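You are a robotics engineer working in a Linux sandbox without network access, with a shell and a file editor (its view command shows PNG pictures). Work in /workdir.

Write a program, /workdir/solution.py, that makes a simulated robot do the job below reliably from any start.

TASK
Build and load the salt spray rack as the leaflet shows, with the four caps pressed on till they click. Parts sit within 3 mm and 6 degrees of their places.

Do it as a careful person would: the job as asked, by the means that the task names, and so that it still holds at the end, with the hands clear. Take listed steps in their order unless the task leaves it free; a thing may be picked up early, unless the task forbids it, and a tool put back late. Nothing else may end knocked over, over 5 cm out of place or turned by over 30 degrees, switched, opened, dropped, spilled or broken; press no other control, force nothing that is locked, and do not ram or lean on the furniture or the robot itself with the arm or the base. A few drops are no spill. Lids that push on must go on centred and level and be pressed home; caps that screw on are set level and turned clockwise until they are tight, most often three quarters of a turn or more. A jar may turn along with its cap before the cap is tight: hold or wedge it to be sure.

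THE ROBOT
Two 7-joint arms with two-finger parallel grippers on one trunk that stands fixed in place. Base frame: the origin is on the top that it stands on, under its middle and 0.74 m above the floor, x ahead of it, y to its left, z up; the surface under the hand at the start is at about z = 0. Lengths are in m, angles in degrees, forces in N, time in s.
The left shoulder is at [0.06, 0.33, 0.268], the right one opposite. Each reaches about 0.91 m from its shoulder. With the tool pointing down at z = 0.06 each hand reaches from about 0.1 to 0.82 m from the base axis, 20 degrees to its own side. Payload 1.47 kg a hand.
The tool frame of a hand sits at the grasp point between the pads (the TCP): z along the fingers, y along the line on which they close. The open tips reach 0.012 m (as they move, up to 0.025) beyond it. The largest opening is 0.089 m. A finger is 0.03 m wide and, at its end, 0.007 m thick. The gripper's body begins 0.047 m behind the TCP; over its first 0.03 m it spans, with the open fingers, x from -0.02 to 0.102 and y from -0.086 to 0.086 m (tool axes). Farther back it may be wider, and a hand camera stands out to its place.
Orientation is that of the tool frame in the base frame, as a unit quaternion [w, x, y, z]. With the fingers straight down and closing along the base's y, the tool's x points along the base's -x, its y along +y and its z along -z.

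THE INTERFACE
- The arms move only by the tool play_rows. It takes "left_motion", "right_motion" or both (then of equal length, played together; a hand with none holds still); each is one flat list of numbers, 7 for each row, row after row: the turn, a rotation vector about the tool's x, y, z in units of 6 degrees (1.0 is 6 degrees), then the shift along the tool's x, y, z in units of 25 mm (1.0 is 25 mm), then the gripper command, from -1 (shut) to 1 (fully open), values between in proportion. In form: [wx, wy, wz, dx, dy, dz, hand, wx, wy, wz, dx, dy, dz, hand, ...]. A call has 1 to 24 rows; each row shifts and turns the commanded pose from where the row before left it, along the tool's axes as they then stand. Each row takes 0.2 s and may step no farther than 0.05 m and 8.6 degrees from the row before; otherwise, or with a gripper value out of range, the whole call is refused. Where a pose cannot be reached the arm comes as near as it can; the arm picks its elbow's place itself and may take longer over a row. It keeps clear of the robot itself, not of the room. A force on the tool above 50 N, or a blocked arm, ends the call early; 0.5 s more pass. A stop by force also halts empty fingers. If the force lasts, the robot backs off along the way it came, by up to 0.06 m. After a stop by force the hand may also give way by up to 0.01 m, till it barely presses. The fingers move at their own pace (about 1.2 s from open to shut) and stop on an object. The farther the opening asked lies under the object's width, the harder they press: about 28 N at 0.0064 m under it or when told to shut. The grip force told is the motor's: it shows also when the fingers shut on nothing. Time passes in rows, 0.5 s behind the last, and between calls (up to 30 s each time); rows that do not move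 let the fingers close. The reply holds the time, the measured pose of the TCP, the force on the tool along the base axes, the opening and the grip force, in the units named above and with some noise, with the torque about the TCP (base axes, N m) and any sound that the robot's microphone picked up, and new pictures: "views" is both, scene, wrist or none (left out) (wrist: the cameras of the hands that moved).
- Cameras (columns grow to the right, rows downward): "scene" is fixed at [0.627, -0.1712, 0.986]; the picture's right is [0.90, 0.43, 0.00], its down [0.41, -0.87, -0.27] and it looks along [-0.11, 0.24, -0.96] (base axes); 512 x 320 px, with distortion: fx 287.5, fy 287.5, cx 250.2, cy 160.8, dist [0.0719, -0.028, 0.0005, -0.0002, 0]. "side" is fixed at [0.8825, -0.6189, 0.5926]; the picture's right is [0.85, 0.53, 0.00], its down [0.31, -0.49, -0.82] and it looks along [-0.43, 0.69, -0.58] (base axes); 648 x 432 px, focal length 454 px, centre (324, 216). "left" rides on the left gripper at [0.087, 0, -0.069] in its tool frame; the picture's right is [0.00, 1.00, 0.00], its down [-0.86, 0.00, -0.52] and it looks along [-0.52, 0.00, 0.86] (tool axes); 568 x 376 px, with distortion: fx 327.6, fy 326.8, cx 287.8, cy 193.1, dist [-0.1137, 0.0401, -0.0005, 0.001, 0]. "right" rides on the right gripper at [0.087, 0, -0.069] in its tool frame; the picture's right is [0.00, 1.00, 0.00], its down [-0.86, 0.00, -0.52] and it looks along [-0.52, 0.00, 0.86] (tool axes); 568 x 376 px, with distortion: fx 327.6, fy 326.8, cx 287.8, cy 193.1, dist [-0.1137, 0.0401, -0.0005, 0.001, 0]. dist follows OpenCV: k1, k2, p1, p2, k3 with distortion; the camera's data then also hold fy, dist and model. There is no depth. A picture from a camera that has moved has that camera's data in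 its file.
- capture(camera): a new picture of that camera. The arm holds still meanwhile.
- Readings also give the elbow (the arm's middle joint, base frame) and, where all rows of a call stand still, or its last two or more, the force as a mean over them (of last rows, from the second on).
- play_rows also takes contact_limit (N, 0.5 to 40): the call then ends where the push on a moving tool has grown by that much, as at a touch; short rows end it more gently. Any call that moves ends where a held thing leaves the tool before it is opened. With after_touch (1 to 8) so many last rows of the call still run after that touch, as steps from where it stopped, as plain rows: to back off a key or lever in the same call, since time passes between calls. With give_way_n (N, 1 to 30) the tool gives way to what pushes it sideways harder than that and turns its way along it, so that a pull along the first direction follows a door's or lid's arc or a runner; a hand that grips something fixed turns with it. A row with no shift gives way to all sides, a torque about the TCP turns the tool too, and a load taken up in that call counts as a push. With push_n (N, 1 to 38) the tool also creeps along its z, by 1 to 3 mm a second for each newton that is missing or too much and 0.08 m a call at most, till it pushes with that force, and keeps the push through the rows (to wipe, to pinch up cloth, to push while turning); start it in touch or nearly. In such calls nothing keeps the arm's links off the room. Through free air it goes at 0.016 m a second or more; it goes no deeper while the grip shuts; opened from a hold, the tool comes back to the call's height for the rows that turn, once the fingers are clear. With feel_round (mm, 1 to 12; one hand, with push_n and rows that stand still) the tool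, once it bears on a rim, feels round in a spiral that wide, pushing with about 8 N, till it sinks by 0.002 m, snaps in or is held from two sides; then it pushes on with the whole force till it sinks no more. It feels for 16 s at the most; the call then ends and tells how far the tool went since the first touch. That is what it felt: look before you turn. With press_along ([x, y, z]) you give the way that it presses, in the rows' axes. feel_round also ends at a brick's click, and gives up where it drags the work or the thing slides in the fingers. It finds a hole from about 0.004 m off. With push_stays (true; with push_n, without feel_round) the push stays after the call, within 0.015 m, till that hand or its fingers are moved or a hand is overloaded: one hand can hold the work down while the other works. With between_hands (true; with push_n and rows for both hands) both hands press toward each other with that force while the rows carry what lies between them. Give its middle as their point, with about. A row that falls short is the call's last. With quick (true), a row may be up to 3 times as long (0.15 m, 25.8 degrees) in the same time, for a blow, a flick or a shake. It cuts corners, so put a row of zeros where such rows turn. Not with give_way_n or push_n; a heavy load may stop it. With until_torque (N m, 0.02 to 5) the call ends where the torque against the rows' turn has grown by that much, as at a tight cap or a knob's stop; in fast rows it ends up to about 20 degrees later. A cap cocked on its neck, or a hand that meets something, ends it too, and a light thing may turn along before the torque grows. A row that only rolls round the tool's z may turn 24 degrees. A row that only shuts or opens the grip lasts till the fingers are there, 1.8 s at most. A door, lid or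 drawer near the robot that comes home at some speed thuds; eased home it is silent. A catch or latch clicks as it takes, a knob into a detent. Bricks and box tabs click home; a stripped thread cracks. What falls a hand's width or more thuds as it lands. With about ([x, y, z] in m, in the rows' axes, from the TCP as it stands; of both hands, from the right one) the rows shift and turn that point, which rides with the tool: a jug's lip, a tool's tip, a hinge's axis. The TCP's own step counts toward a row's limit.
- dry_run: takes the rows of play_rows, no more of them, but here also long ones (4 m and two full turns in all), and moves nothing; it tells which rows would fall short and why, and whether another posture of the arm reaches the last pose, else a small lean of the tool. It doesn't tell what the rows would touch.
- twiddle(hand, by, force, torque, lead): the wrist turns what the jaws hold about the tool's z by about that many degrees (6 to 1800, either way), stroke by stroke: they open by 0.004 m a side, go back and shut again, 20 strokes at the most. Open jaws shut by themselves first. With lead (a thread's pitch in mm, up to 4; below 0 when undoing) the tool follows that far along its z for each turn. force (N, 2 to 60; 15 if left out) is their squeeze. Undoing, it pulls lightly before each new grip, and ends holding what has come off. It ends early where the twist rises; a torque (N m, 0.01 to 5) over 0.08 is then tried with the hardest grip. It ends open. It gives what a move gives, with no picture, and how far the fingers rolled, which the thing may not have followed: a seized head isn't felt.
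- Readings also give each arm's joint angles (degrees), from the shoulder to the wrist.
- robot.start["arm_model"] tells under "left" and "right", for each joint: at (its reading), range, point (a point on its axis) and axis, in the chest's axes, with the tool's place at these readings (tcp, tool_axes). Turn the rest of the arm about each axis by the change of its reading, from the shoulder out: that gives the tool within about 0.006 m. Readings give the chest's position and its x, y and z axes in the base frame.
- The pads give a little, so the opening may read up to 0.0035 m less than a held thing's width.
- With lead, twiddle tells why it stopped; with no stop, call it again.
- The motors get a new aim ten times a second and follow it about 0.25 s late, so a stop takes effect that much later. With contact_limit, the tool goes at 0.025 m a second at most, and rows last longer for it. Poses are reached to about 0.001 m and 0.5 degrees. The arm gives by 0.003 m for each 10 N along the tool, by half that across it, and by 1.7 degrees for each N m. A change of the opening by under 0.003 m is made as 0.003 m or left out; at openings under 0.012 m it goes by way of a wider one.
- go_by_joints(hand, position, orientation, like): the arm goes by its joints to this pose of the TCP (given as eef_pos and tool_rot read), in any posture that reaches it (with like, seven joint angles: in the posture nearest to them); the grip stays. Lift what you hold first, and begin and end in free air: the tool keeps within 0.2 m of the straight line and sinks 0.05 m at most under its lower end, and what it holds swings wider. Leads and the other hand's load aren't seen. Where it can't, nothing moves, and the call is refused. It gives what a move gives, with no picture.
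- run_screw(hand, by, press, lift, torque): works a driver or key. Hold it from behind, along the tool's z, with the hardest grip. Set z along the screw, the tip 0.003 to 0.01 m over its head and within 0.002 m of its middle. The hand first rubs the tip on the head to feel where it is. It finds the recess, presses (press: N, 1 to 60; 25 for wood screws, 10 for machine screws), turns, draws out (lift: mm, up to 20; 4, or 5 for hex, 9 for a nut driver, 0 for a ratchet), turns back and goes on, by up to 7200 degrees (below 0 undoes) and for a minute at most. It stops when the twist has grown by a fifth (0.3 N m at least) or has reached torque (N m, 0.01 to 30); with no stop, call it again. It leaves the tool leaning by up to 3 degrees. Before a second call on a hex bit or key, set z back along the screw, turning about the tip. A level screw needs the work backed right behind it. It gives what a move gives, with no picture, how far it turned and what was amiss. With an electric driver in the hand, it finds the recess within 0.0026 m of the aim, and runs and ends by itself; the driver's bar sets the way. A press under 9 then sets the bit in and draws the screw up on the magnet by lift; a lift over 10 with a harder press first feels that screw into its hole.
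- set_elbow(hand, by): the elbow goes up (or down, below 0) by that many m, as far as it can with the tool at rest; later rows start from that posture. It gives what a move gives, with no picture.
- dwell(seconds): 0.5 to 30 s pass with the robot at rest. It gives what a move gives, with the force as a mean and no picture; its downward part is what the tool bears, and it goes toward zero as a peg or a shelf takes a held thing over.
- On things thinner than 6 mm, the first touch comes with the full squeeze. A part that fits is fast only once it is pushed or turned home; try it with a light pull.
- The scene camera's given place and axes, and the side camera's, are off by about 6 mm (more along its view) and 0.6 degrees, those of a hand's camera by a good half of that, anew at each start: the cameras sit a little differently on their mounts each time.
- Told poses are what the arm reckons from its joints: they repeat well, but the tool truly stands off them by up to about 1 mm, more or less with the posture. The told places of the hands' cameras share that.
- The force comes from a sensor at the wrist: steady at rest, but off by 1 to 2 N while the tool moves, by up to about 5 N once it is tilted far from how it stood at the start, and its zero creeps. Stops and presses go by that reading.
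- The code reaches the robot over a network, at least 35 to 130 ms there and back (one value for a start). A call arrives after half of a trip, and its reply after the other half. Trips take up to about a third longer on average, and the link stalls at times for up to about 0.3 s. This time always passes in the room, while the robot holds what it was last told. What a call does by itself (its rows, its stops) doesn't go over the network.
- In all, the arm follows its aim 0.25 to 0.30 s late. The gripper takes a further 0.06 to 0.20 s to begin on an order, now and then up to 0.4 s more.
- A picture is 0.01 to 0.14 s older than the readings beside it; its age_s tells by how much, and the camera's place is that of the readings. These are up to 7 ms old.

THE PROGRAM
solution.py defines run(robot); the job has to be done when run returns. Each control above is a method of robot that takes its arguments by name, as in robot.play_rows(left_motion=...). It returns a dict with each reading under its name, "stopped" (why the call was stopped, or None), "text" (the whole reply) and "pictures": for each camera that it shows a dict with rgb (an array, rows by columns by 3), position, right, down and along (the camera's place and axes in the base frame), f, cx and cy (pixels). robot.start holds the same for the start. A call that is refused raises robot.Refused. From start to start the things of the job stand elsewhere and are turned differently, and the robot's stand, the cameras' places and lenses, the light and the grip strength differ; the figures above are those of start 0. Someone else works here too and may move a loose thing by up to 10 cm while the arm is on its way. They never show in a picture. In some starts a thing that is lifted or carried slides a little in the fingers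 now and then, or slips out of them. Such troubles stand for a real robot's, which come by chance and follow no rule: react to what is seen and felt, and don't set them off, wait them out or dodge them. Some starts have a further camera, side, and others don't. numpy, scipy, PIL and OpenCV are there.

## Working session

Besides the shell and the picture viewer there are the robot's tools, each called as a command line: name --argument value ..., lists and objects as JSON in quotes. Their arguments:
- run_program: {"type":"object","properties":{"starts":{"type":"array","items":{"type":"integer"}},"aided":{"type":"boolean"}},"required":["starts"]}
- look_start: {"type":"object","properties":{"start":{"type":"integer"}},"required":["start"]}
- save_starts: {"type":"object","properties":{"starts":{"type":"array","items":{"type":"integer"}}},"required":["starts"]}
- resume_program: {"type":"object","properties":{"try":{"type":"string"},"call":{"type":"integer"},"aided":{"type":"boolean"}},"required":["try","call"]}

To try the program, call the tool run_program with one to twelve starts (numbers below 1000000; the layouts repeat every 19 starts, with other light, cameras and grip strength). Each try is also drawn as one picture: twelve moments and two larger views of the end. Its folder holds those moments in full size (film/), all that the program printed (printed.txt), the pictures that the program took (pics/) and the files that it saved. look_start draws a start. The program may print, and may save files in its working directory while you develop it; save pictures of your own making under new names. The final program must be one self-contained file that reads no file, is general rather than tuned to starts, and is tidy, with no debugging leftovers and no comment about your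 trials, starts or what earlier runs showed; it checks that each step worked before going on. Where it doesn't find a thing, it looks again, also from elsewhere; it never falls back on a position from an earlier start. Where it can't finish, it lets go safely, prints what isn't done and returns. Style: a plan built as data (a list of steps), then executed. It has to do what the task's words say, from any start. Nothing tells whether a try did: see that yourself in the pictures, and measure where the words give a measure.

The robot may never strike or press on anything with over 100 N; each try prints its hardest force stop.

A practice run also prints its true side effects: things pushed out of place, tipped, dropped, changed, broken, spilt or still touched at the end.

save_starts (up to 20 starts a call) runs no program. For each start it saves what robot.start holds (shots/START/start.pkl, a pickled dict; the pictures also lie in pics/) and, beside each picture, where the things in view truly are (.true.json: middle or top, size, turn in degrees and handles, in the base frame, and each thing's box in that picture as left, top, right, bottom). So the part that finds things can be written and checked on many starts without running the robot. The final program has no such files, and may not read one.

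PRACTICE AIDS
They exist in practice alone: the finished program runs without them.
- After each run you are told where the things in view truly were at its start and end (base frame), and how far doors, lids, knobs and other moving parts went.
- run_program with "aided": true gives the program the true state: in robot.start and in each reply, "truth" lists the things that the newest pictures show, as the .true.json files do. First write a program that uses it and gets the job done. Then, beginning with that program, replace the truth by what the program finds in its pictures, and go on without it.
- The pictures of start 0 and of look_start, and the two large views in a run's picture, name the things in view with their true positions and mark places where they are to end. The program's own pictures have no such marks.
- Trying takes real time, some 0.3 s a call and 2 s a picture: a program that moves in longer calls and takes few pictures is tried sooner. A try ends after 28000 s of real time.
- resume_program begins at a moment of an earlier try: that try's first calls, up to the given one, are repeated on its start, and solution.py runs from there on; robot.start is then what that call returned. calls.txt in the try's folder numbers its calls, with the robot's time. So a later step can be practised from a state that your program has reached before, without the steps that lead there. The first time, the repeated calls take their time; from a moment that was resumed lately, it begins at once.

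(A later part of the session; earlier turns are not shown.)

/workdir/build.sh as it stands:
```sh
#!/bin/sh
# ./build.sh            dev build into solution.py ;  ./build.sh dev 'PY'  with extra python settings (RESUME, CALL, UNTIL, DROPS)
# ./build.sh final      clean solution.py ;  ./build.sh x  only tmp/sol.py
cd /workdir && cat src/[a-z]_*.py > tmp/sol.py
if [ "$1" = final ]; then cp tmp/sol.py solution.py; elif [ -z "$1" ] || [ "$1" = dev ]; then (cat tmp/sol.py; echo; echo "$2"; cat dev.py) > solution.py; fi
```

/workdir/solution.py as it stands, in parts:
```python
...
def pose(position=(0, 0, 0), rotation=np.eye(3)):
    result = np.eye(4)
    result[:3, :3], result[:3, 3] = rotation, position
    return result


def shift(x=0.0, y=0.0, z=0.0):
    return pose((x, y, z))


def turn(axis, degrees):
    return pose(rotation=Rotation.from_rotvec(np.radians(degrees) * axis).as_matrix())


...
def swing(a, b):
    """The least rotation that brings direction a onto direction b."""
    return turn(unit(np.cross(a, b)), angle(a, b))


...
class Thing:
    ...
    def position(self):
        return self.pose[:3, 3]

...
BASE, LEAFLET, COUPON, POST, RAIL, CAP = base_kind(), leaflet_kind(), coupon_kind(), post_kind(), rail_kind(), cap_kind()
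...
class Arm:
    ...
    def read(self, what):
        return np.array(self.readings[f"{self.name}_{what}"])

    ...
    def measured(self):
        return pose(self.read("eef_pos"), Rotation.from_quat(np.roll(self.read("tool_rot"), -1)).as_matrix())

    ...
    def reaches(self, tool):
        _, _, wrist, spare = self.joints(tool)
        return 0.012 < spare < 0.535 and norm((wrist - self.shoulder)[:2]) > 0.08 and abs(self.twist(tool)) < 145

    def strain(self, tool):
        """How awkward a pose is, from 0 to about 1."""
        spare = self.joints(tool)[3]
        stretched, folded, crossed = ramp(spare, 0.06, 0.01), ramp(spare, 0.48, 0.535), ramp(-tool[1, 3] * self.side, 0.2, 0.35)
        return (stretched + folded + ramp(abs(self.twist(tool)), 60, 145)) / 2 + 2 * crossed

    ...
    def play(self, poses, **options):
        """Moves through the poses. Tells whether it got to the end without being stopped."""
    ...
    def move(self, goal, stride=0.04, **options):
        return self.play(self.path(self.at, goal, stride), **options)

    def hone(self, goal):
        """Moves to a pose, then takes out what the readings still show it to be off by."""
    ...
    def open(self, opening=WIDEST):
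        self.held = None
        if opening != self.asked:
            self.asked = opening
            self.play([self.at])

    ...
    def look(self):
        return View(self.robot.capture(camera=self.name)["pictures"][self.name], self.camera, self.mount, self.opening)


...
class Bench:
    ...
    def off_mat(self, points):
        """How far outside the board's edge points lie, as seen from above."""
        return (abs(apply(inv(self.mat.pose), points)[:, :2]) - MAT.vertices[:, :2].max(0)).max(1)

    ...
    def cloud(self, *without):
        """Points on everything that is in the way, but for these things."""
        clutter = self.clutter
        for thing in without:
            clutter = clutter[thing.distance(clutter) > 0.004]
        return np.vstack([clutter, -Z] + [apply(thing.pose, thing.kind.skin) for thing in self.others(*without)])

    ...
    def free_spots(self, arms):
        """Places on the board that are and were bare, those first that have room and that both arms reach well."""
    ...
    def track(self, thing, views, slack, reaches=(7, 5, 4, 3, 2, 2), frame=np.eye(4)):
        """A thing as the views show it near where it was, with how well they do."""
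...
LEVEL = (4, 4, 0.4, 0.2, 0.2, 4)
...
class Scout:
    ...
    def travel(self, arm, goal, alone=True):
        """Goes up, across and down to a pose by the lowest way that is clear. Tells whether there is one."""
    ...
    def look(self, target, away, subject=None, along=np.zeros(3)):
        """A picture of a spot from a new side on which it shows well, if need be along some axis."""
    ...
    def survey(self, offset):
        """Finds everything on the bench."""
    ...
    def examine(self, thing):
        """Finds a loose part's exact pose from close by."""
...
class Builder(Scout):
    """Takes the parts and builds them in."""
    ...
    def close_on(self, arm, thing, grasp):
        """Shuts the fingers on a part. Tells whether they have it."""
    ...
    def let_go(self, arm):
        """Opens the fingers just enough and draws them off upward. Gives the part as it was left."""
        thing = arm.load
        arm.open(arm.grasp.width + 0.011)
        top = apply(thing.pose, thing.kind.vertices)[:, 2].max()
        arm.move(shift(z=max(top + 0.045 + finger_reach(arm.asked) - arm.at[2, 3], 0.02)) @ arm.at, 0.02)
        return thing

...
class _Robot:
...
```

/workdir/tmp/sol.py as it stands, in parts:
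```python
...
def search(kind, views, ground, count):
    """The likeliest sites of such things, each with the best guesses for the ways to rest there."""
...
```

```bash
cd /workdir && ./build.sh dev "RESUME='/workdir/runs/021_start152/b_0099.pkl'; CALL=99" && cat >> solution.py <<'E'

def run(robot):
    b = Builder(_Robot(robot)); b.survey(0); B = b.bench
    thing = next(t for t in B.loose if t.kind is COUPON)
    res = []
    for n, (variant, where) in enumerate([(v, w) for w in ('base', 'mat') for _ in range(4) for v in ('narrow', 'narrow soft', 'wide shallow')]):
        try: b.examine(thing)
        except Trouble as e: print('lost', e); break
        holds = [g for g in COUPON.grasps if g.role == 'foot' and g.lean == 0 and abs(g.cost - 0.7) < 0.01 and (thing.pose @ g.pose)[2, 2] < -0.9]
        arm, grasp = min(((a, g) for a in b.arms for g in holds if a.reaches(thing.pose @ g.pose)), key=lambda o: o[0].strain(thing.pose @ o[1].pose) + (o[0] is not b.active))
        opening = 0.066 if variant.startswith('wide') else 0.057
        tool = thing.pose @ grasp.pose; above = shift(z=0.025); arm.asked = opening
        if not b.travel(arm, above @ tool): print('no way'); break
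        thing.pose = B.track(thing, [arm.look()], LEVEL).pose; tool = thing.pose @ grasp.pose
        arm.hone(above @ tool)
        if variant == 'wide shallow':
            arm.move(shift(z=0.0012) @ tool, contact_limit=4)
        else:
            arm.move(shift(z=0.004) @ tool, contact_limit=4); arm.move(shift(z=-0.003) @ tool, 0.001, contact_limit=2)
        z0 = arm.measured[2, 3]; f0 = arm.read('ft_force')[2]
        if variant == 'narrow soft':
            arm.asked = 0.0465; arm.play([arm.at]); arm.play([arm.at])
        ok = b.close_on(arm, thing, grasp)
        line = f"{where} {variant:13s} foot {thing.foot * 1e3:.1f} z0 {z0 * 1e3:.1f} f0 {f0} -> z {arm.measured[2, 3] * 1e3:.1f} F {arm.read('ft_force')[2]} w {arm.opening * 1e3:.1f} {ok}"
        if ok:
            try:
                start = arm.at; arm.move(shift(z=0.03) @ start, 0.01)
                if n == 0 or n == 11:
                    spot = np.r_[B.base.position[:2] + (0, 0.068), 0] if n == 0 else B.free_spots(b.arms)[0] * (1, 1, 0)
                    goal = pose(spot + (0.036 if n == 0 else 0.012) * Z) @ swing(thing.pose[:3, 2] * (1, 1, 0), X) @ pose(rotation=thing.pose[:3, :3]) @ inv(arm.held.pose)
                    if not arm.reaches(goal): goal = pose(spot) @ turn(Z, 180) @ pose(-spot) @ goal
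                    b.travel(arm, shift(z=0.02) @ goal); start = goal
                else:
                    arm.move(arm.at @ shift(x=0.03)); arm.move(arm.at @ shift(x=-0.03))
                arm.move(shift(z=0.006) @ start); arm.move(shift(z=-0.004) @ start, 0.002, contact_limit=2)
                thing.pose = b.let_go(arm).pose; line += ' held'
            except Dropped: line += ' DROPPED'; arm.open(0.066)
        else:
            arm.move(shift(z=0.01) @ arm.measured); arm.open(0.066)
        print(line)
E
```

```text
(no output)
```

resume_program --try "021_start152" --call 99

```text
start 152: the program ran to its end; ended at 525 s after 246 calls; force stops 0; side effects: none; picture: runs/022_start152/film.png
truly, at the start (base frame, m): steel coupon middle [0.395, 0.3, 0.045], turned 90.0 degrees; rack post middle [0.405, -0.18, 0.058], turned 90.0 degrees; rack post middle [0.405, -0.245, 0.058], turned 90.0 degrees; rack post middle [0.475, -0.18, 0.058], turned 90.0 degrees; rack post middle [0.475, -0.245, 0.058], turned 90.0 degrees; hanging rail middle [0.553, 0.0, 0.023], turned 90.0 degrees; yellow zinc specimen bolt middle [0.421, 0.175, 0.04], turned 109.0 degrees; black oxide specimen bolt middle [0.656, 0.204, 0.03], turned -18.0 degrees; hanging rail middle [0.615, 0.0, 0.023], turned 90.0 degrees; yellow zinc specimen bolt middle [0.335, 0.24, 0.03], turned -120.0 degrees; black oxide specimen bolt middle [0.535, 0.302, 0.04], turned 54.0 degrees; post cap middle [0.675, -0.273, 0.009], turned 25.0 degrees; post cap middle [0.627, -0.214, 0.019], turned 8.0 degrees; post cap middle [0.431, -0.318, 0.019], turned 105.0 degrees; post cap middle [0.504, -0.306, 0.019], turned 44.0 degrees; salt spray rack leaflet middle [0.241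, -0.044, 0.133], turned 89.0 degrees
truly, at the end (base frame, m): steel coupon middle [0.514, 0.074, 0.034], turned 90.0 degrees; rack post middle [0.405, -0.18, 0.058], turned 90.0 degrees; rack post middle [0.405, -0.245, 0.058], turned 90.0 degrees; rack post middle [0.475, -0.18, 0.058], turned 90.0 degrees; rack post middle [0.475, -0.245, 0.058], turned 90.0 degrees; hanging rail middle [0.553, 0.0, 0.023], turned 90.0 degrees; yellow zinc specimen bolt middle [0.421, 0.175, 0.04], turned 109.0 degrees; black oxide specimen bolt middle [0.656, 0.204, 0.03], turned -18.0 degrees; hanging rail middle [0.615, 0.0, 0.023], turned 90.0 degrees; yellow zinc specimen bolt middle [0.335, 0.24, 0.03], turned -120.0 degrees; black oxide specimen bolt middle [0.535, 0.302, 0.04], turned 54.0 degrees; post cap middle [0.675, -0.273, 0.009], turned 25.0 degrees; post cap middle [0.627, -0.214, 0.019], turned 8.0 degrees; post cap middle [0.431, -0.318, 0.019], turned 105.0 degrees; post cap middle [0.504, -0.306, 0.019], turned 44.0 degrees; green kit board middle [0.495, 0.0, 0.019], turned 90.0 degrees
base narrow        foot 32.7 z0 57.0 f0 0.1 -> z 61.5 F 6.4 w 0.0 False
base narrow soft   foot 26.5 z0 58.8 f0 0.9 -> z 62.5 F 6.3 w 0.0 False
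base wide shallow  foot 27.5 z0 57.3 f0 0.1 -> z 61.8 F 5.7 w 0.0 False
base narrow        foot 26.7 z0 57.4 f0 0.9 -> z 58.5 F 3.5 w 49.9 True held
base narrow soft   foot 26.6 z0 59.1 f0 0.9 -> z 62.3 F 6.8 w 0.0 False
base wide shallow  foot 26.4 z0 57.9 f0 0.0 -> z 61.9 F 6.4 w 0.0 False
base narrow        foot 26.6 z0 57.7 f0 0.9 -> z 61.9 F 6.9 w 0.0 False
base narrow soft   foot 26.9 z0 57.6 f0 0.0 -> z 61.4 F 6.7 w 0.0 False
base wide shallow  foot 27.2 z0 56.5 f0 -0.1 -> z 62.1 F -0.2 w 0.0 False
lost the coupon is not where it was
```

```bash
cd /workdir && head -2 runs/020_start142/calls.txt; tail -1 runs/020_start142/calls.txt; ls runs/020_start142/b_*; cat > tmp/exp1.py <<'E'

def run(robot):
    b = Builder(_Robot(robot)); b.survey(0); B = b.bench
    thing = next(t for t in B.loose if t.kind is COUPON)
    b.examine(thing)
    for n, (variant, pre) in enumerate([(v, w) for _ in range(4) for v, w in VARIANTS]):
        role = 'foot' if variant != '70' else 'spare'; width = 0.07 if variant == '70' else 0.05
        holds = [g for g in COUPON.grasps if g.role == role and g.width == width and g.lean == 0 and abs(g.cost - 0.7 * (width < 0.06)) < 0.01 and (thing.pose @ g.pose)[2, 2] < -0.9]
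        arm, grasp = min(((a, g) for a in b.arms for g in holds if a.reaches(thing.pose @ g.pose)), key=lambda o: o[0].strain(thing.pose @ o[1].pose) + (o[0] is not b.active) + B.off_mat((thing.pose @ o[1].pose)[None, :3, 3])[0] * 10)
        opening = width + 0.008
        tool = thing.pose @ grasp.pose; above = shift(z=0.025); arm.asked = opening
        if not b.travel(arm, above @ tool): print('no way'); break
        thing.pose = B.track(thing, [arm.look()], LEVEL).pose; tool = thing.pose @ grasp.pose
        arm.hone(above @ tool)
        arm.move(shift(z=0.004) @ tool, contact_limit=4); arm.move(shift(z=-0.006) @ tool, 0.001, contact_limit=2)
        z0 = arm.measured[2, 3]
        if pre: arm.move(shift(z=-pre) @ arm.at)
        f0 = arm.read('ft_force')[2]
        if variant == 'soft':
            arm.asked = width - 0.0035; arm.play([arm.at]); arm.play([arm.at])
        ok = b.close_on(arm, thing, grasp)
        line = f"{variant:5s} pre {pre * 1e3:.0f} at {thing.position * 1e3} z0 {z0 * 1e3:.1f} f0 {f0} -> z {arm.measured[2, 3] * 1e3:.1f} F {arm.read('ft_force')[2]} w {arm.opening * 1e3:.1f} {ok}"
        if ok:
            try:
                start = arm.measured; arm.move(shift(z=0.03) @ start, 0.01)
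                if n == 0:
                    spot = np.r_[B.base.position[:2] + (0, 0.066), 0] if WHERE == 'base' else B.free_spots(b.arms)[0] * (1, 1, 0)
                    goal = pose(spot + (0.036 if WHERE == 'base' else 0.012) * Z) @ swing(thing.pose[:3, 2] * (1, 1, 0), X) @ pose(rotation=thing.pose[:3, :3]) @ inv(arm.held.pose)
                    if not arm.reaches(goal): goal = pose(spot) @ turn(Z, 180) @ pose(-spot) @ goal
                    b.travel(arm, shift(z=0.02) @ goal); start = goal
                else:
                    arm.move(arm.at @ shift(x=0.03)); arm.move(arm.at @ shift(x=-0.03))
                arm.move(shift(z=0.006) @ start); arm.move(shift(z=-0.004) @ start, 0.002, contact_limit=2)
                thing.pose = b.let_go(arm).pose; line += ' held'
            except Dropped: line += ' DROPPED'; arm.open(0.066); ok = False
        else:
            arm.move(shift(z=0.01) @ arm.measured); arm.open(0.066)
        print(line)
        if not ok:
            try: b.examine(thing)
            except Trouble as e: print('lost', e); break
E
./build.sh dev "RESUME='/workdir/runs/020_start142/b_0343.pkl'; CALL=343; WHERE='mat'; VARIANTS=[('70',0),('50',0),('50',.002),('50',.004),('soft',.002)]" && cat tmp/exp1.py >> solution.py
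```

```text
1 0.1 s dry_run
2 5.6 s play_rows
402 583.3 s capture
runs/020_start142/b_0289.pkl
runs/020_start142/b_0313.pkl
runs/020_start142/b_0343.pkl
runs/020_start142/b_0402.pkl
```

resume_program --try "020_start142" --call 343

```text
start 142: the program ran to its end; ended at 664 s after 134 calls; force stops 1, the hardest at 50 N; side effects: none; picture: runs/023_start142/film.png
truly, at the start (base frame, m): steel coupon middle [0.345, 0.25, 0.045], turned 90.0 degrees; rack post middle [0.355, -0.23, 0.058], turned 90.0 degrees; rack post middle [0.355, -0.295, 0.058], turned 90.0 degrees; rack post middle [0.425, -0.23, 0.058], turned 90.0 degrees; rack post middle [0.425, -0.295, 0.058], turned 90.0 degrees; hanging rail middle [0.503, -0.05, 0.023], turned 90.0 degrees; yellow zinc specimen bolt middle [0.425, 0.13, 0.04], turned 90.0 degrees; black oxide specimen bolt middle [0.274, 0.29, 0.03], turned -36.0 degrees; hanging rail middle [0.565, -0.05, 0.023], turned 90.0 degrees; yellow zinc specimen bolt middle [0.557, 0.102, 0.04], turned 38.0 degrees; black oxide specimen bolt middle [0.561, 0.2, 0.04], turned 110.0 degrees; post cap middle [0.617, -0.28, 0.009], turned 145.0 degrees; post cap middle [0.608, -0.201, 0.009], turned -135.0 degrees; post cap middle [0.528, -0.377, 0.019], turned -169.0 degrees; post cap middle [0.507, -0.249, 0.019], turned -33.0 degrees; rack base middle [0.39, -0.05, 0.029], turned 90.0 degrees
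truly, at the end (base frame, m): steel coupon middle [0.376, 0.136, 0.012], turned -84.0 degrees; rack post middle [0.355, -0.23, 0.058], turned 90.0 degrees; rack post middle [0.355, -0.295, 0.058], turned 90.0 degrees; rack post middle [0.425, -0.23, 0.058], turned 90.0 degrees; rack post middle [0.425, -0.295, 0.058], turned 90.0 degrees; hanging rail middle [0.503, -0.05, 0.023], turned 90.0 degrees; yellow zinc specimen bolt middle [0.425, 0.13, 0.04], turned 90.0 degrees; black oxide specimen bolt middle [0.274, 0.29, 0.03], turned -36.0 degrees; hanging rail middle [0.565, -0.05, 0.023], turned 90.0 degrees; yellow zinc specimen bolt middle [0.557, 0.102, 0.04], turned 38.0 degrees; black oxide specimen bolt middle [0.561, 0.2, 0.04], turned 110.0 degrees; post cap middle [0.617, -0.28, 0.009], turned 145.0 degrees; post cap middle [0.608, -0.201, 0.009], turned -135.0 degrees; post cap middle [0.528, -0.377, 0.019], turned -169.0 degrees; post cap middle [0.507, -0.249, 0.019], turned -33.0 degrees; rack base middle [0.39, -0.05, 0.029], turned 90.0 degrees
70    pre 0 at [420.1 281.8  11.3] z0 26.7 f0 0.5 -> z 28.8 F 6.0 w 70.0 True held
50    pre 0 at [340.1 137.6  11.5] z0 31.8 f0 0.2 -> z 37.2 F 0.7 w 0.0 False
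50    pre 2 at [343.7 120.5  12. ] z0 33.2 f0 4.9 -> z 37.7 F 1.1 w 0.0 False
50    pre 4 at [344.5 134.6  11.6] z0 31.8 f0 6.3 -> z 33.0 F 16.4 w 49.9 True held
soft  pre 2 at [345.5 133.6  11.6] z0 31.3 f0 5.7 -> z 33.1 F 9.5 w 49.9 True DROPPED
no way
```

```bash
cd /workdir && python3 - <<'E'
s=open('tmp/exp1.py').read()
s=s.replace("B.free_spots(b.arms)[0] * (1, 1, 0)","max(B.free_spots(b.arms), key=lambda p: min(cdist([p[:2]], B.cloud()[:, :2]).min(), 0.02 - B.off_mat(p[None])[0]) + 0.01 * (p[1] > 0)) * (1, 1, 0)")
s=s.replace("if not b.travel(arm, above @ tool): print('no way'); break","if not b.travel(arm, above @ tool): print('no way'); continue")
s=s.replace("        if variant == 'soft':","        if variant == 'push':\n            arm.play([arm.at] * 2, push_n=15); arm.asked = 0; arm.play([arm.at] * 5, push_n=15); arm.at = arm.measured\n        if variant == 'soft':")
s=s.replace("for _ in range(4) for v, w in VARIANTS]","for v, w in [('70', 0)] + VARIANTS * 4]")
open('tmp/exp1.py','w').write(s)
E
./build.sh dev "RESUME='/workdir/runs/020_start142/b_0343.pkl'; CALL=343; WHERE='mat'; VARIANTS=[('50',.004),('50',.0065),('50',.0025),('push',0)]" && cat tmp/exp1.py >> solution.py
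```

```text
(no output)
```

resume_program --try "020_start142" --call 343

```text
start 142: the program ran to its end; ended at 931 s after 381 calls; force stops 0; side effects: none; picture: runs/024_start142/film.png
truly, at the start (base frame, m): steel coupon middle [0.345, 0.25, 0.045], turned 90.0 degrees; rack post middle [0.355, -0.23, 0.058], turned 90.0 degrees; rack post middle [0.355, -0.295, 0.058], turned 90.0 degrees; rack post middle [0.425, -0.23, 0.058], turned 90.0 degrees; rack post middle [0.425, -0.295, 0.058], turned 90.0 degrees; hanging rail middle [0.503, -0.05, 0.023], turned 90.0 degrees; yellow zinc specimen bolt middle [0.425, 0.13, 0.04], turned 90.0 degrees; black oxide specimen bolt middle [0.274, 0.29, 0.03], turned -36.0 degrees; hanging rail middle [0.565, -0.05, 0.023], turned 90.0 degrees; yellow zinc specimen bolt middle [0.557, 0.102, 0.04], turned 38.0 degrees; black oxide specimen bolt middle [0.561, 0.2, 0.04], turned 110.0 degrees; post cap middle [0.617, -0.28, 0.009], turned 145.0 degrees; post cap middle [0.608, -0.201, 0.009], turned -135.0 degrees; post cap middle [0.528, -0.377, 0.019], turned -169.0 degrees; post cap middle [0.507, -0.249, 0.019], turned -33.0 degrees; rack base middle [0.39, -0.05, 0.029], turned 90.0 degrees
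truly, at the end (base frame, m): steel coupon middle [0.365, 0.137, 0.012], turned -89.0 degrees; rack post middle [0.36, -0.23, 0.058], turned 89.0 degrees; rack post middle [0.358, -0.295, 0.058], turned 89.0 degrees; rack post middle [0.43, -0.232, 0.058], turned 89.0 degrees; rack post middle [0.428, -0.297, 0.058], turned 89.0 degrees; hanging rail middle [0.512, -0.053, 0.023], turned 89.0 degrees; yellow zinc specimen bolt middle [0.437, 0.128, 0.04], turned 85.0 degrees; black oxide specimen bolt middle [0.274, 0.29, 0.03], turned -36.0 degrees; hanging rail middle [0.574, -0.055, 0.023], turned 89.0 degrees; yellow zinc specimen bolt middle [0.569, 0.097, 0.04], turned 37.0 degrees; black oxide specimen bolt middle [0.575, 0.195, 0.04], turned 109.0 degrees; post cap middle [0.617, -0.28, 0.009], turned 145.0 degrees; post cap middle [0.608, -0.201, 0.009], turned -135.0 degrees; post cap middle [0.529, -0.381, 0.019], turned -171.0 degrees; post cap middle [0.511, -0.253, 0.019], turned -34.0 degrees; rack base middle [0.399, -0.051, 0.029], turned 89.0 degrees
70    pre 0 at [420.2 281.9  11.1] z0 26.7 f0 0.7 -> z 28.8 F 6.6 w 70.0 True held
50    pre 4 at [338.8 158.6  11.2] z0 31.6 f0 7.8 -> z 32.7 F 17.4 w 49.9 True held
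50    pre 6 at [339.4 156.9  11.3] z0 31.4 f0 20.1 -> z 32.7 F 28.3 w 49.9 True held
50    pre 2 at [340.  154.3  11.5] z0 31.6 f0 6.7 -> z 32.9 F 14.1 w 49.9 True held
push  pre 0 at [340.7 151.7  11.4] z0 31.7 f0 0.5 -> z 33.0 F 13.2 w 49.9 True held
50    pre 4 at [340.1 152.1  11.7] z0 31.6 f0 7.0 -> z 33.2 F 16.9 w 49.9 True held
50    pre 6 at [340.1 149.5  11.8] z0 31.7 f0 15.9 -> z 32.9 F 26.5 w 49.9 True held
50    pre 2 at [340.3 148.2  11.9] z0 31.8 f0 6.1 -> z 33.0 F 12.8 w 49.9 True held
push  pre 0 at [340.6 148.1  12. ] z0 31.6 f0 1.0 -> z 33.2 F 15.4 w 49.9 True held
50    pre 4 at [340.6 147.7  12. ] z0 32.0 f0 9.9 -> z 33.4 F 1.5 w 49.9 True held
50    pre 6 at [340.4 146.4  12.1] z0 32.0 f0 15.4 -> z 33.1 F 27.4 w 49.9 True held
50    pre 2 at [340.8 142.9  11.9] z0 31.6 f0 6.5 -> z 33.1 F 13.8 w 49.9 True held
push  pre 0 at [341.5 141.8  12. ] z0 32.0 f0 1.3 -> z 33.5 F 14.1 w 49.9 True DROPPED
50    pre 4 at [340.9 143.3  12. ] z0 32.0 f0 9.9 -> z 33.0 F 17.4 w 49.9 True held
50    pre 6 at [340.9 144.5  11.9] z0 31.6 f0 21.4 -> z 32.7 F 26.8 w 49.9 True DROPPED
50    pre 2 at [373.3 142.1  12.2] z0 31.8 f0 5.4 -> z 32.9 F 11.7 w 49.9 True held
push  pre 0 at [370.8 138.   17.5] z0 31.6 f0 1.2 -> z 32.8 F 12.2 w 49.9 True held
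```

```bash
cd /workdir && python3 - <<'E'
import glob,re,collections,numpy as np
good=collections.defaultdict(list); bad=collections.defaultdict(list)
for f in glob.glob('runs/0[12]*/log.txt'):
    L=open(f).read().split('\n')
    for i,l in enumerate(L):
        m=re.search(r'< examine\s+([a-z ]+)\[.*?\] t(\d+) s([\d.]+)',l)
        if m:
            nxt=[x for x in L[i+1:i+25] if 'close_on' in x or '!!' in x][:1]
            ok=nxt and 'close_on True' in nxt[0]
            (good if ok else bad)[m[1]].append((float(m[3]),f[5:17]+':'+l.split()[0]))
for k in good:
    g=sorted(good[k]); print(k,len(g),'lowest',g[:4],'median',g[len(g)//2][0]); print('   failed takes',[s for s,_ in sorted(bad[k])][:24])
E
```

```text
coupon 47 lowest [(0.58, '021_start152:188'), (0.62, '019_start133:144'), (0.62, '023_start142:426'), (0.64, '021_start152:218')] median 0.88
   failed takes [0.26, 0.29, 0.38, 0.39, 0.56, 0.64, 0.64, 0.64, 0.65, 0.7, 0.71, 0.72, 0.72, 0.72, 0.72, 0.73, 0.74, 0.74, 0.74, 0.75, 0.75, 0.78, 0.8, 0.81]
post 103 lowest [(0.65, '021_start152:291'), (0.82, '017_start112:162'), (0.83, '018_start124:142'), (0.85, '018_start124:209')] median 0.94
   failed takes [0.26, 0.26, 0.28, 0.29, 0.32, 0.33, 0.34, 0.87, 0.89, 0.9, 0.9, 0.9, 0.91, 0.91, 0.92, 0.92, 0.93, 0.94, 0.98]
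rail 34 lowest [(0.92, '010_start60/:336'), (0.92, '017_start107:280'), (0.92, '018_start116:232'), (0.93, '010_start73/:290')] median 0.95
   failed takes [0.9, 0.91, 0.93]
cap 83 lowest [(0.82, '010_start70/:717'), (0.82, '014_start60/:554'), (0.84, '017_start107:499'), (0.87, '017_start112:362')] median 1.0
   failed takes [0.62, 0.63, 0.64, 0.74, 0.78, 0.79, 0.79, 0.81, 0.81, 0.87, 0.87, 0.91, 0.91, 0.92, 0.93, 0.93, 0.95, 0.95, 0.95, 0.97, 0.98, 0.99, 1.0, 1.0]
black bolt 28 lowest [(0.61, '019_start151:928'), (0.62, '018_start119:790'), (0.63, '017_start107:538'), (0.63, '018_start119:686')] median 0.77
   failed takes []
yellow bolt 28 lowest [(0.27, '018_start116:642'), (0.41, '017_start107:605'), (0.46, '018_start116:601'), (0.49, '018_start124:594')] median 0.67
   failed takes [0.71, 0.72]
```

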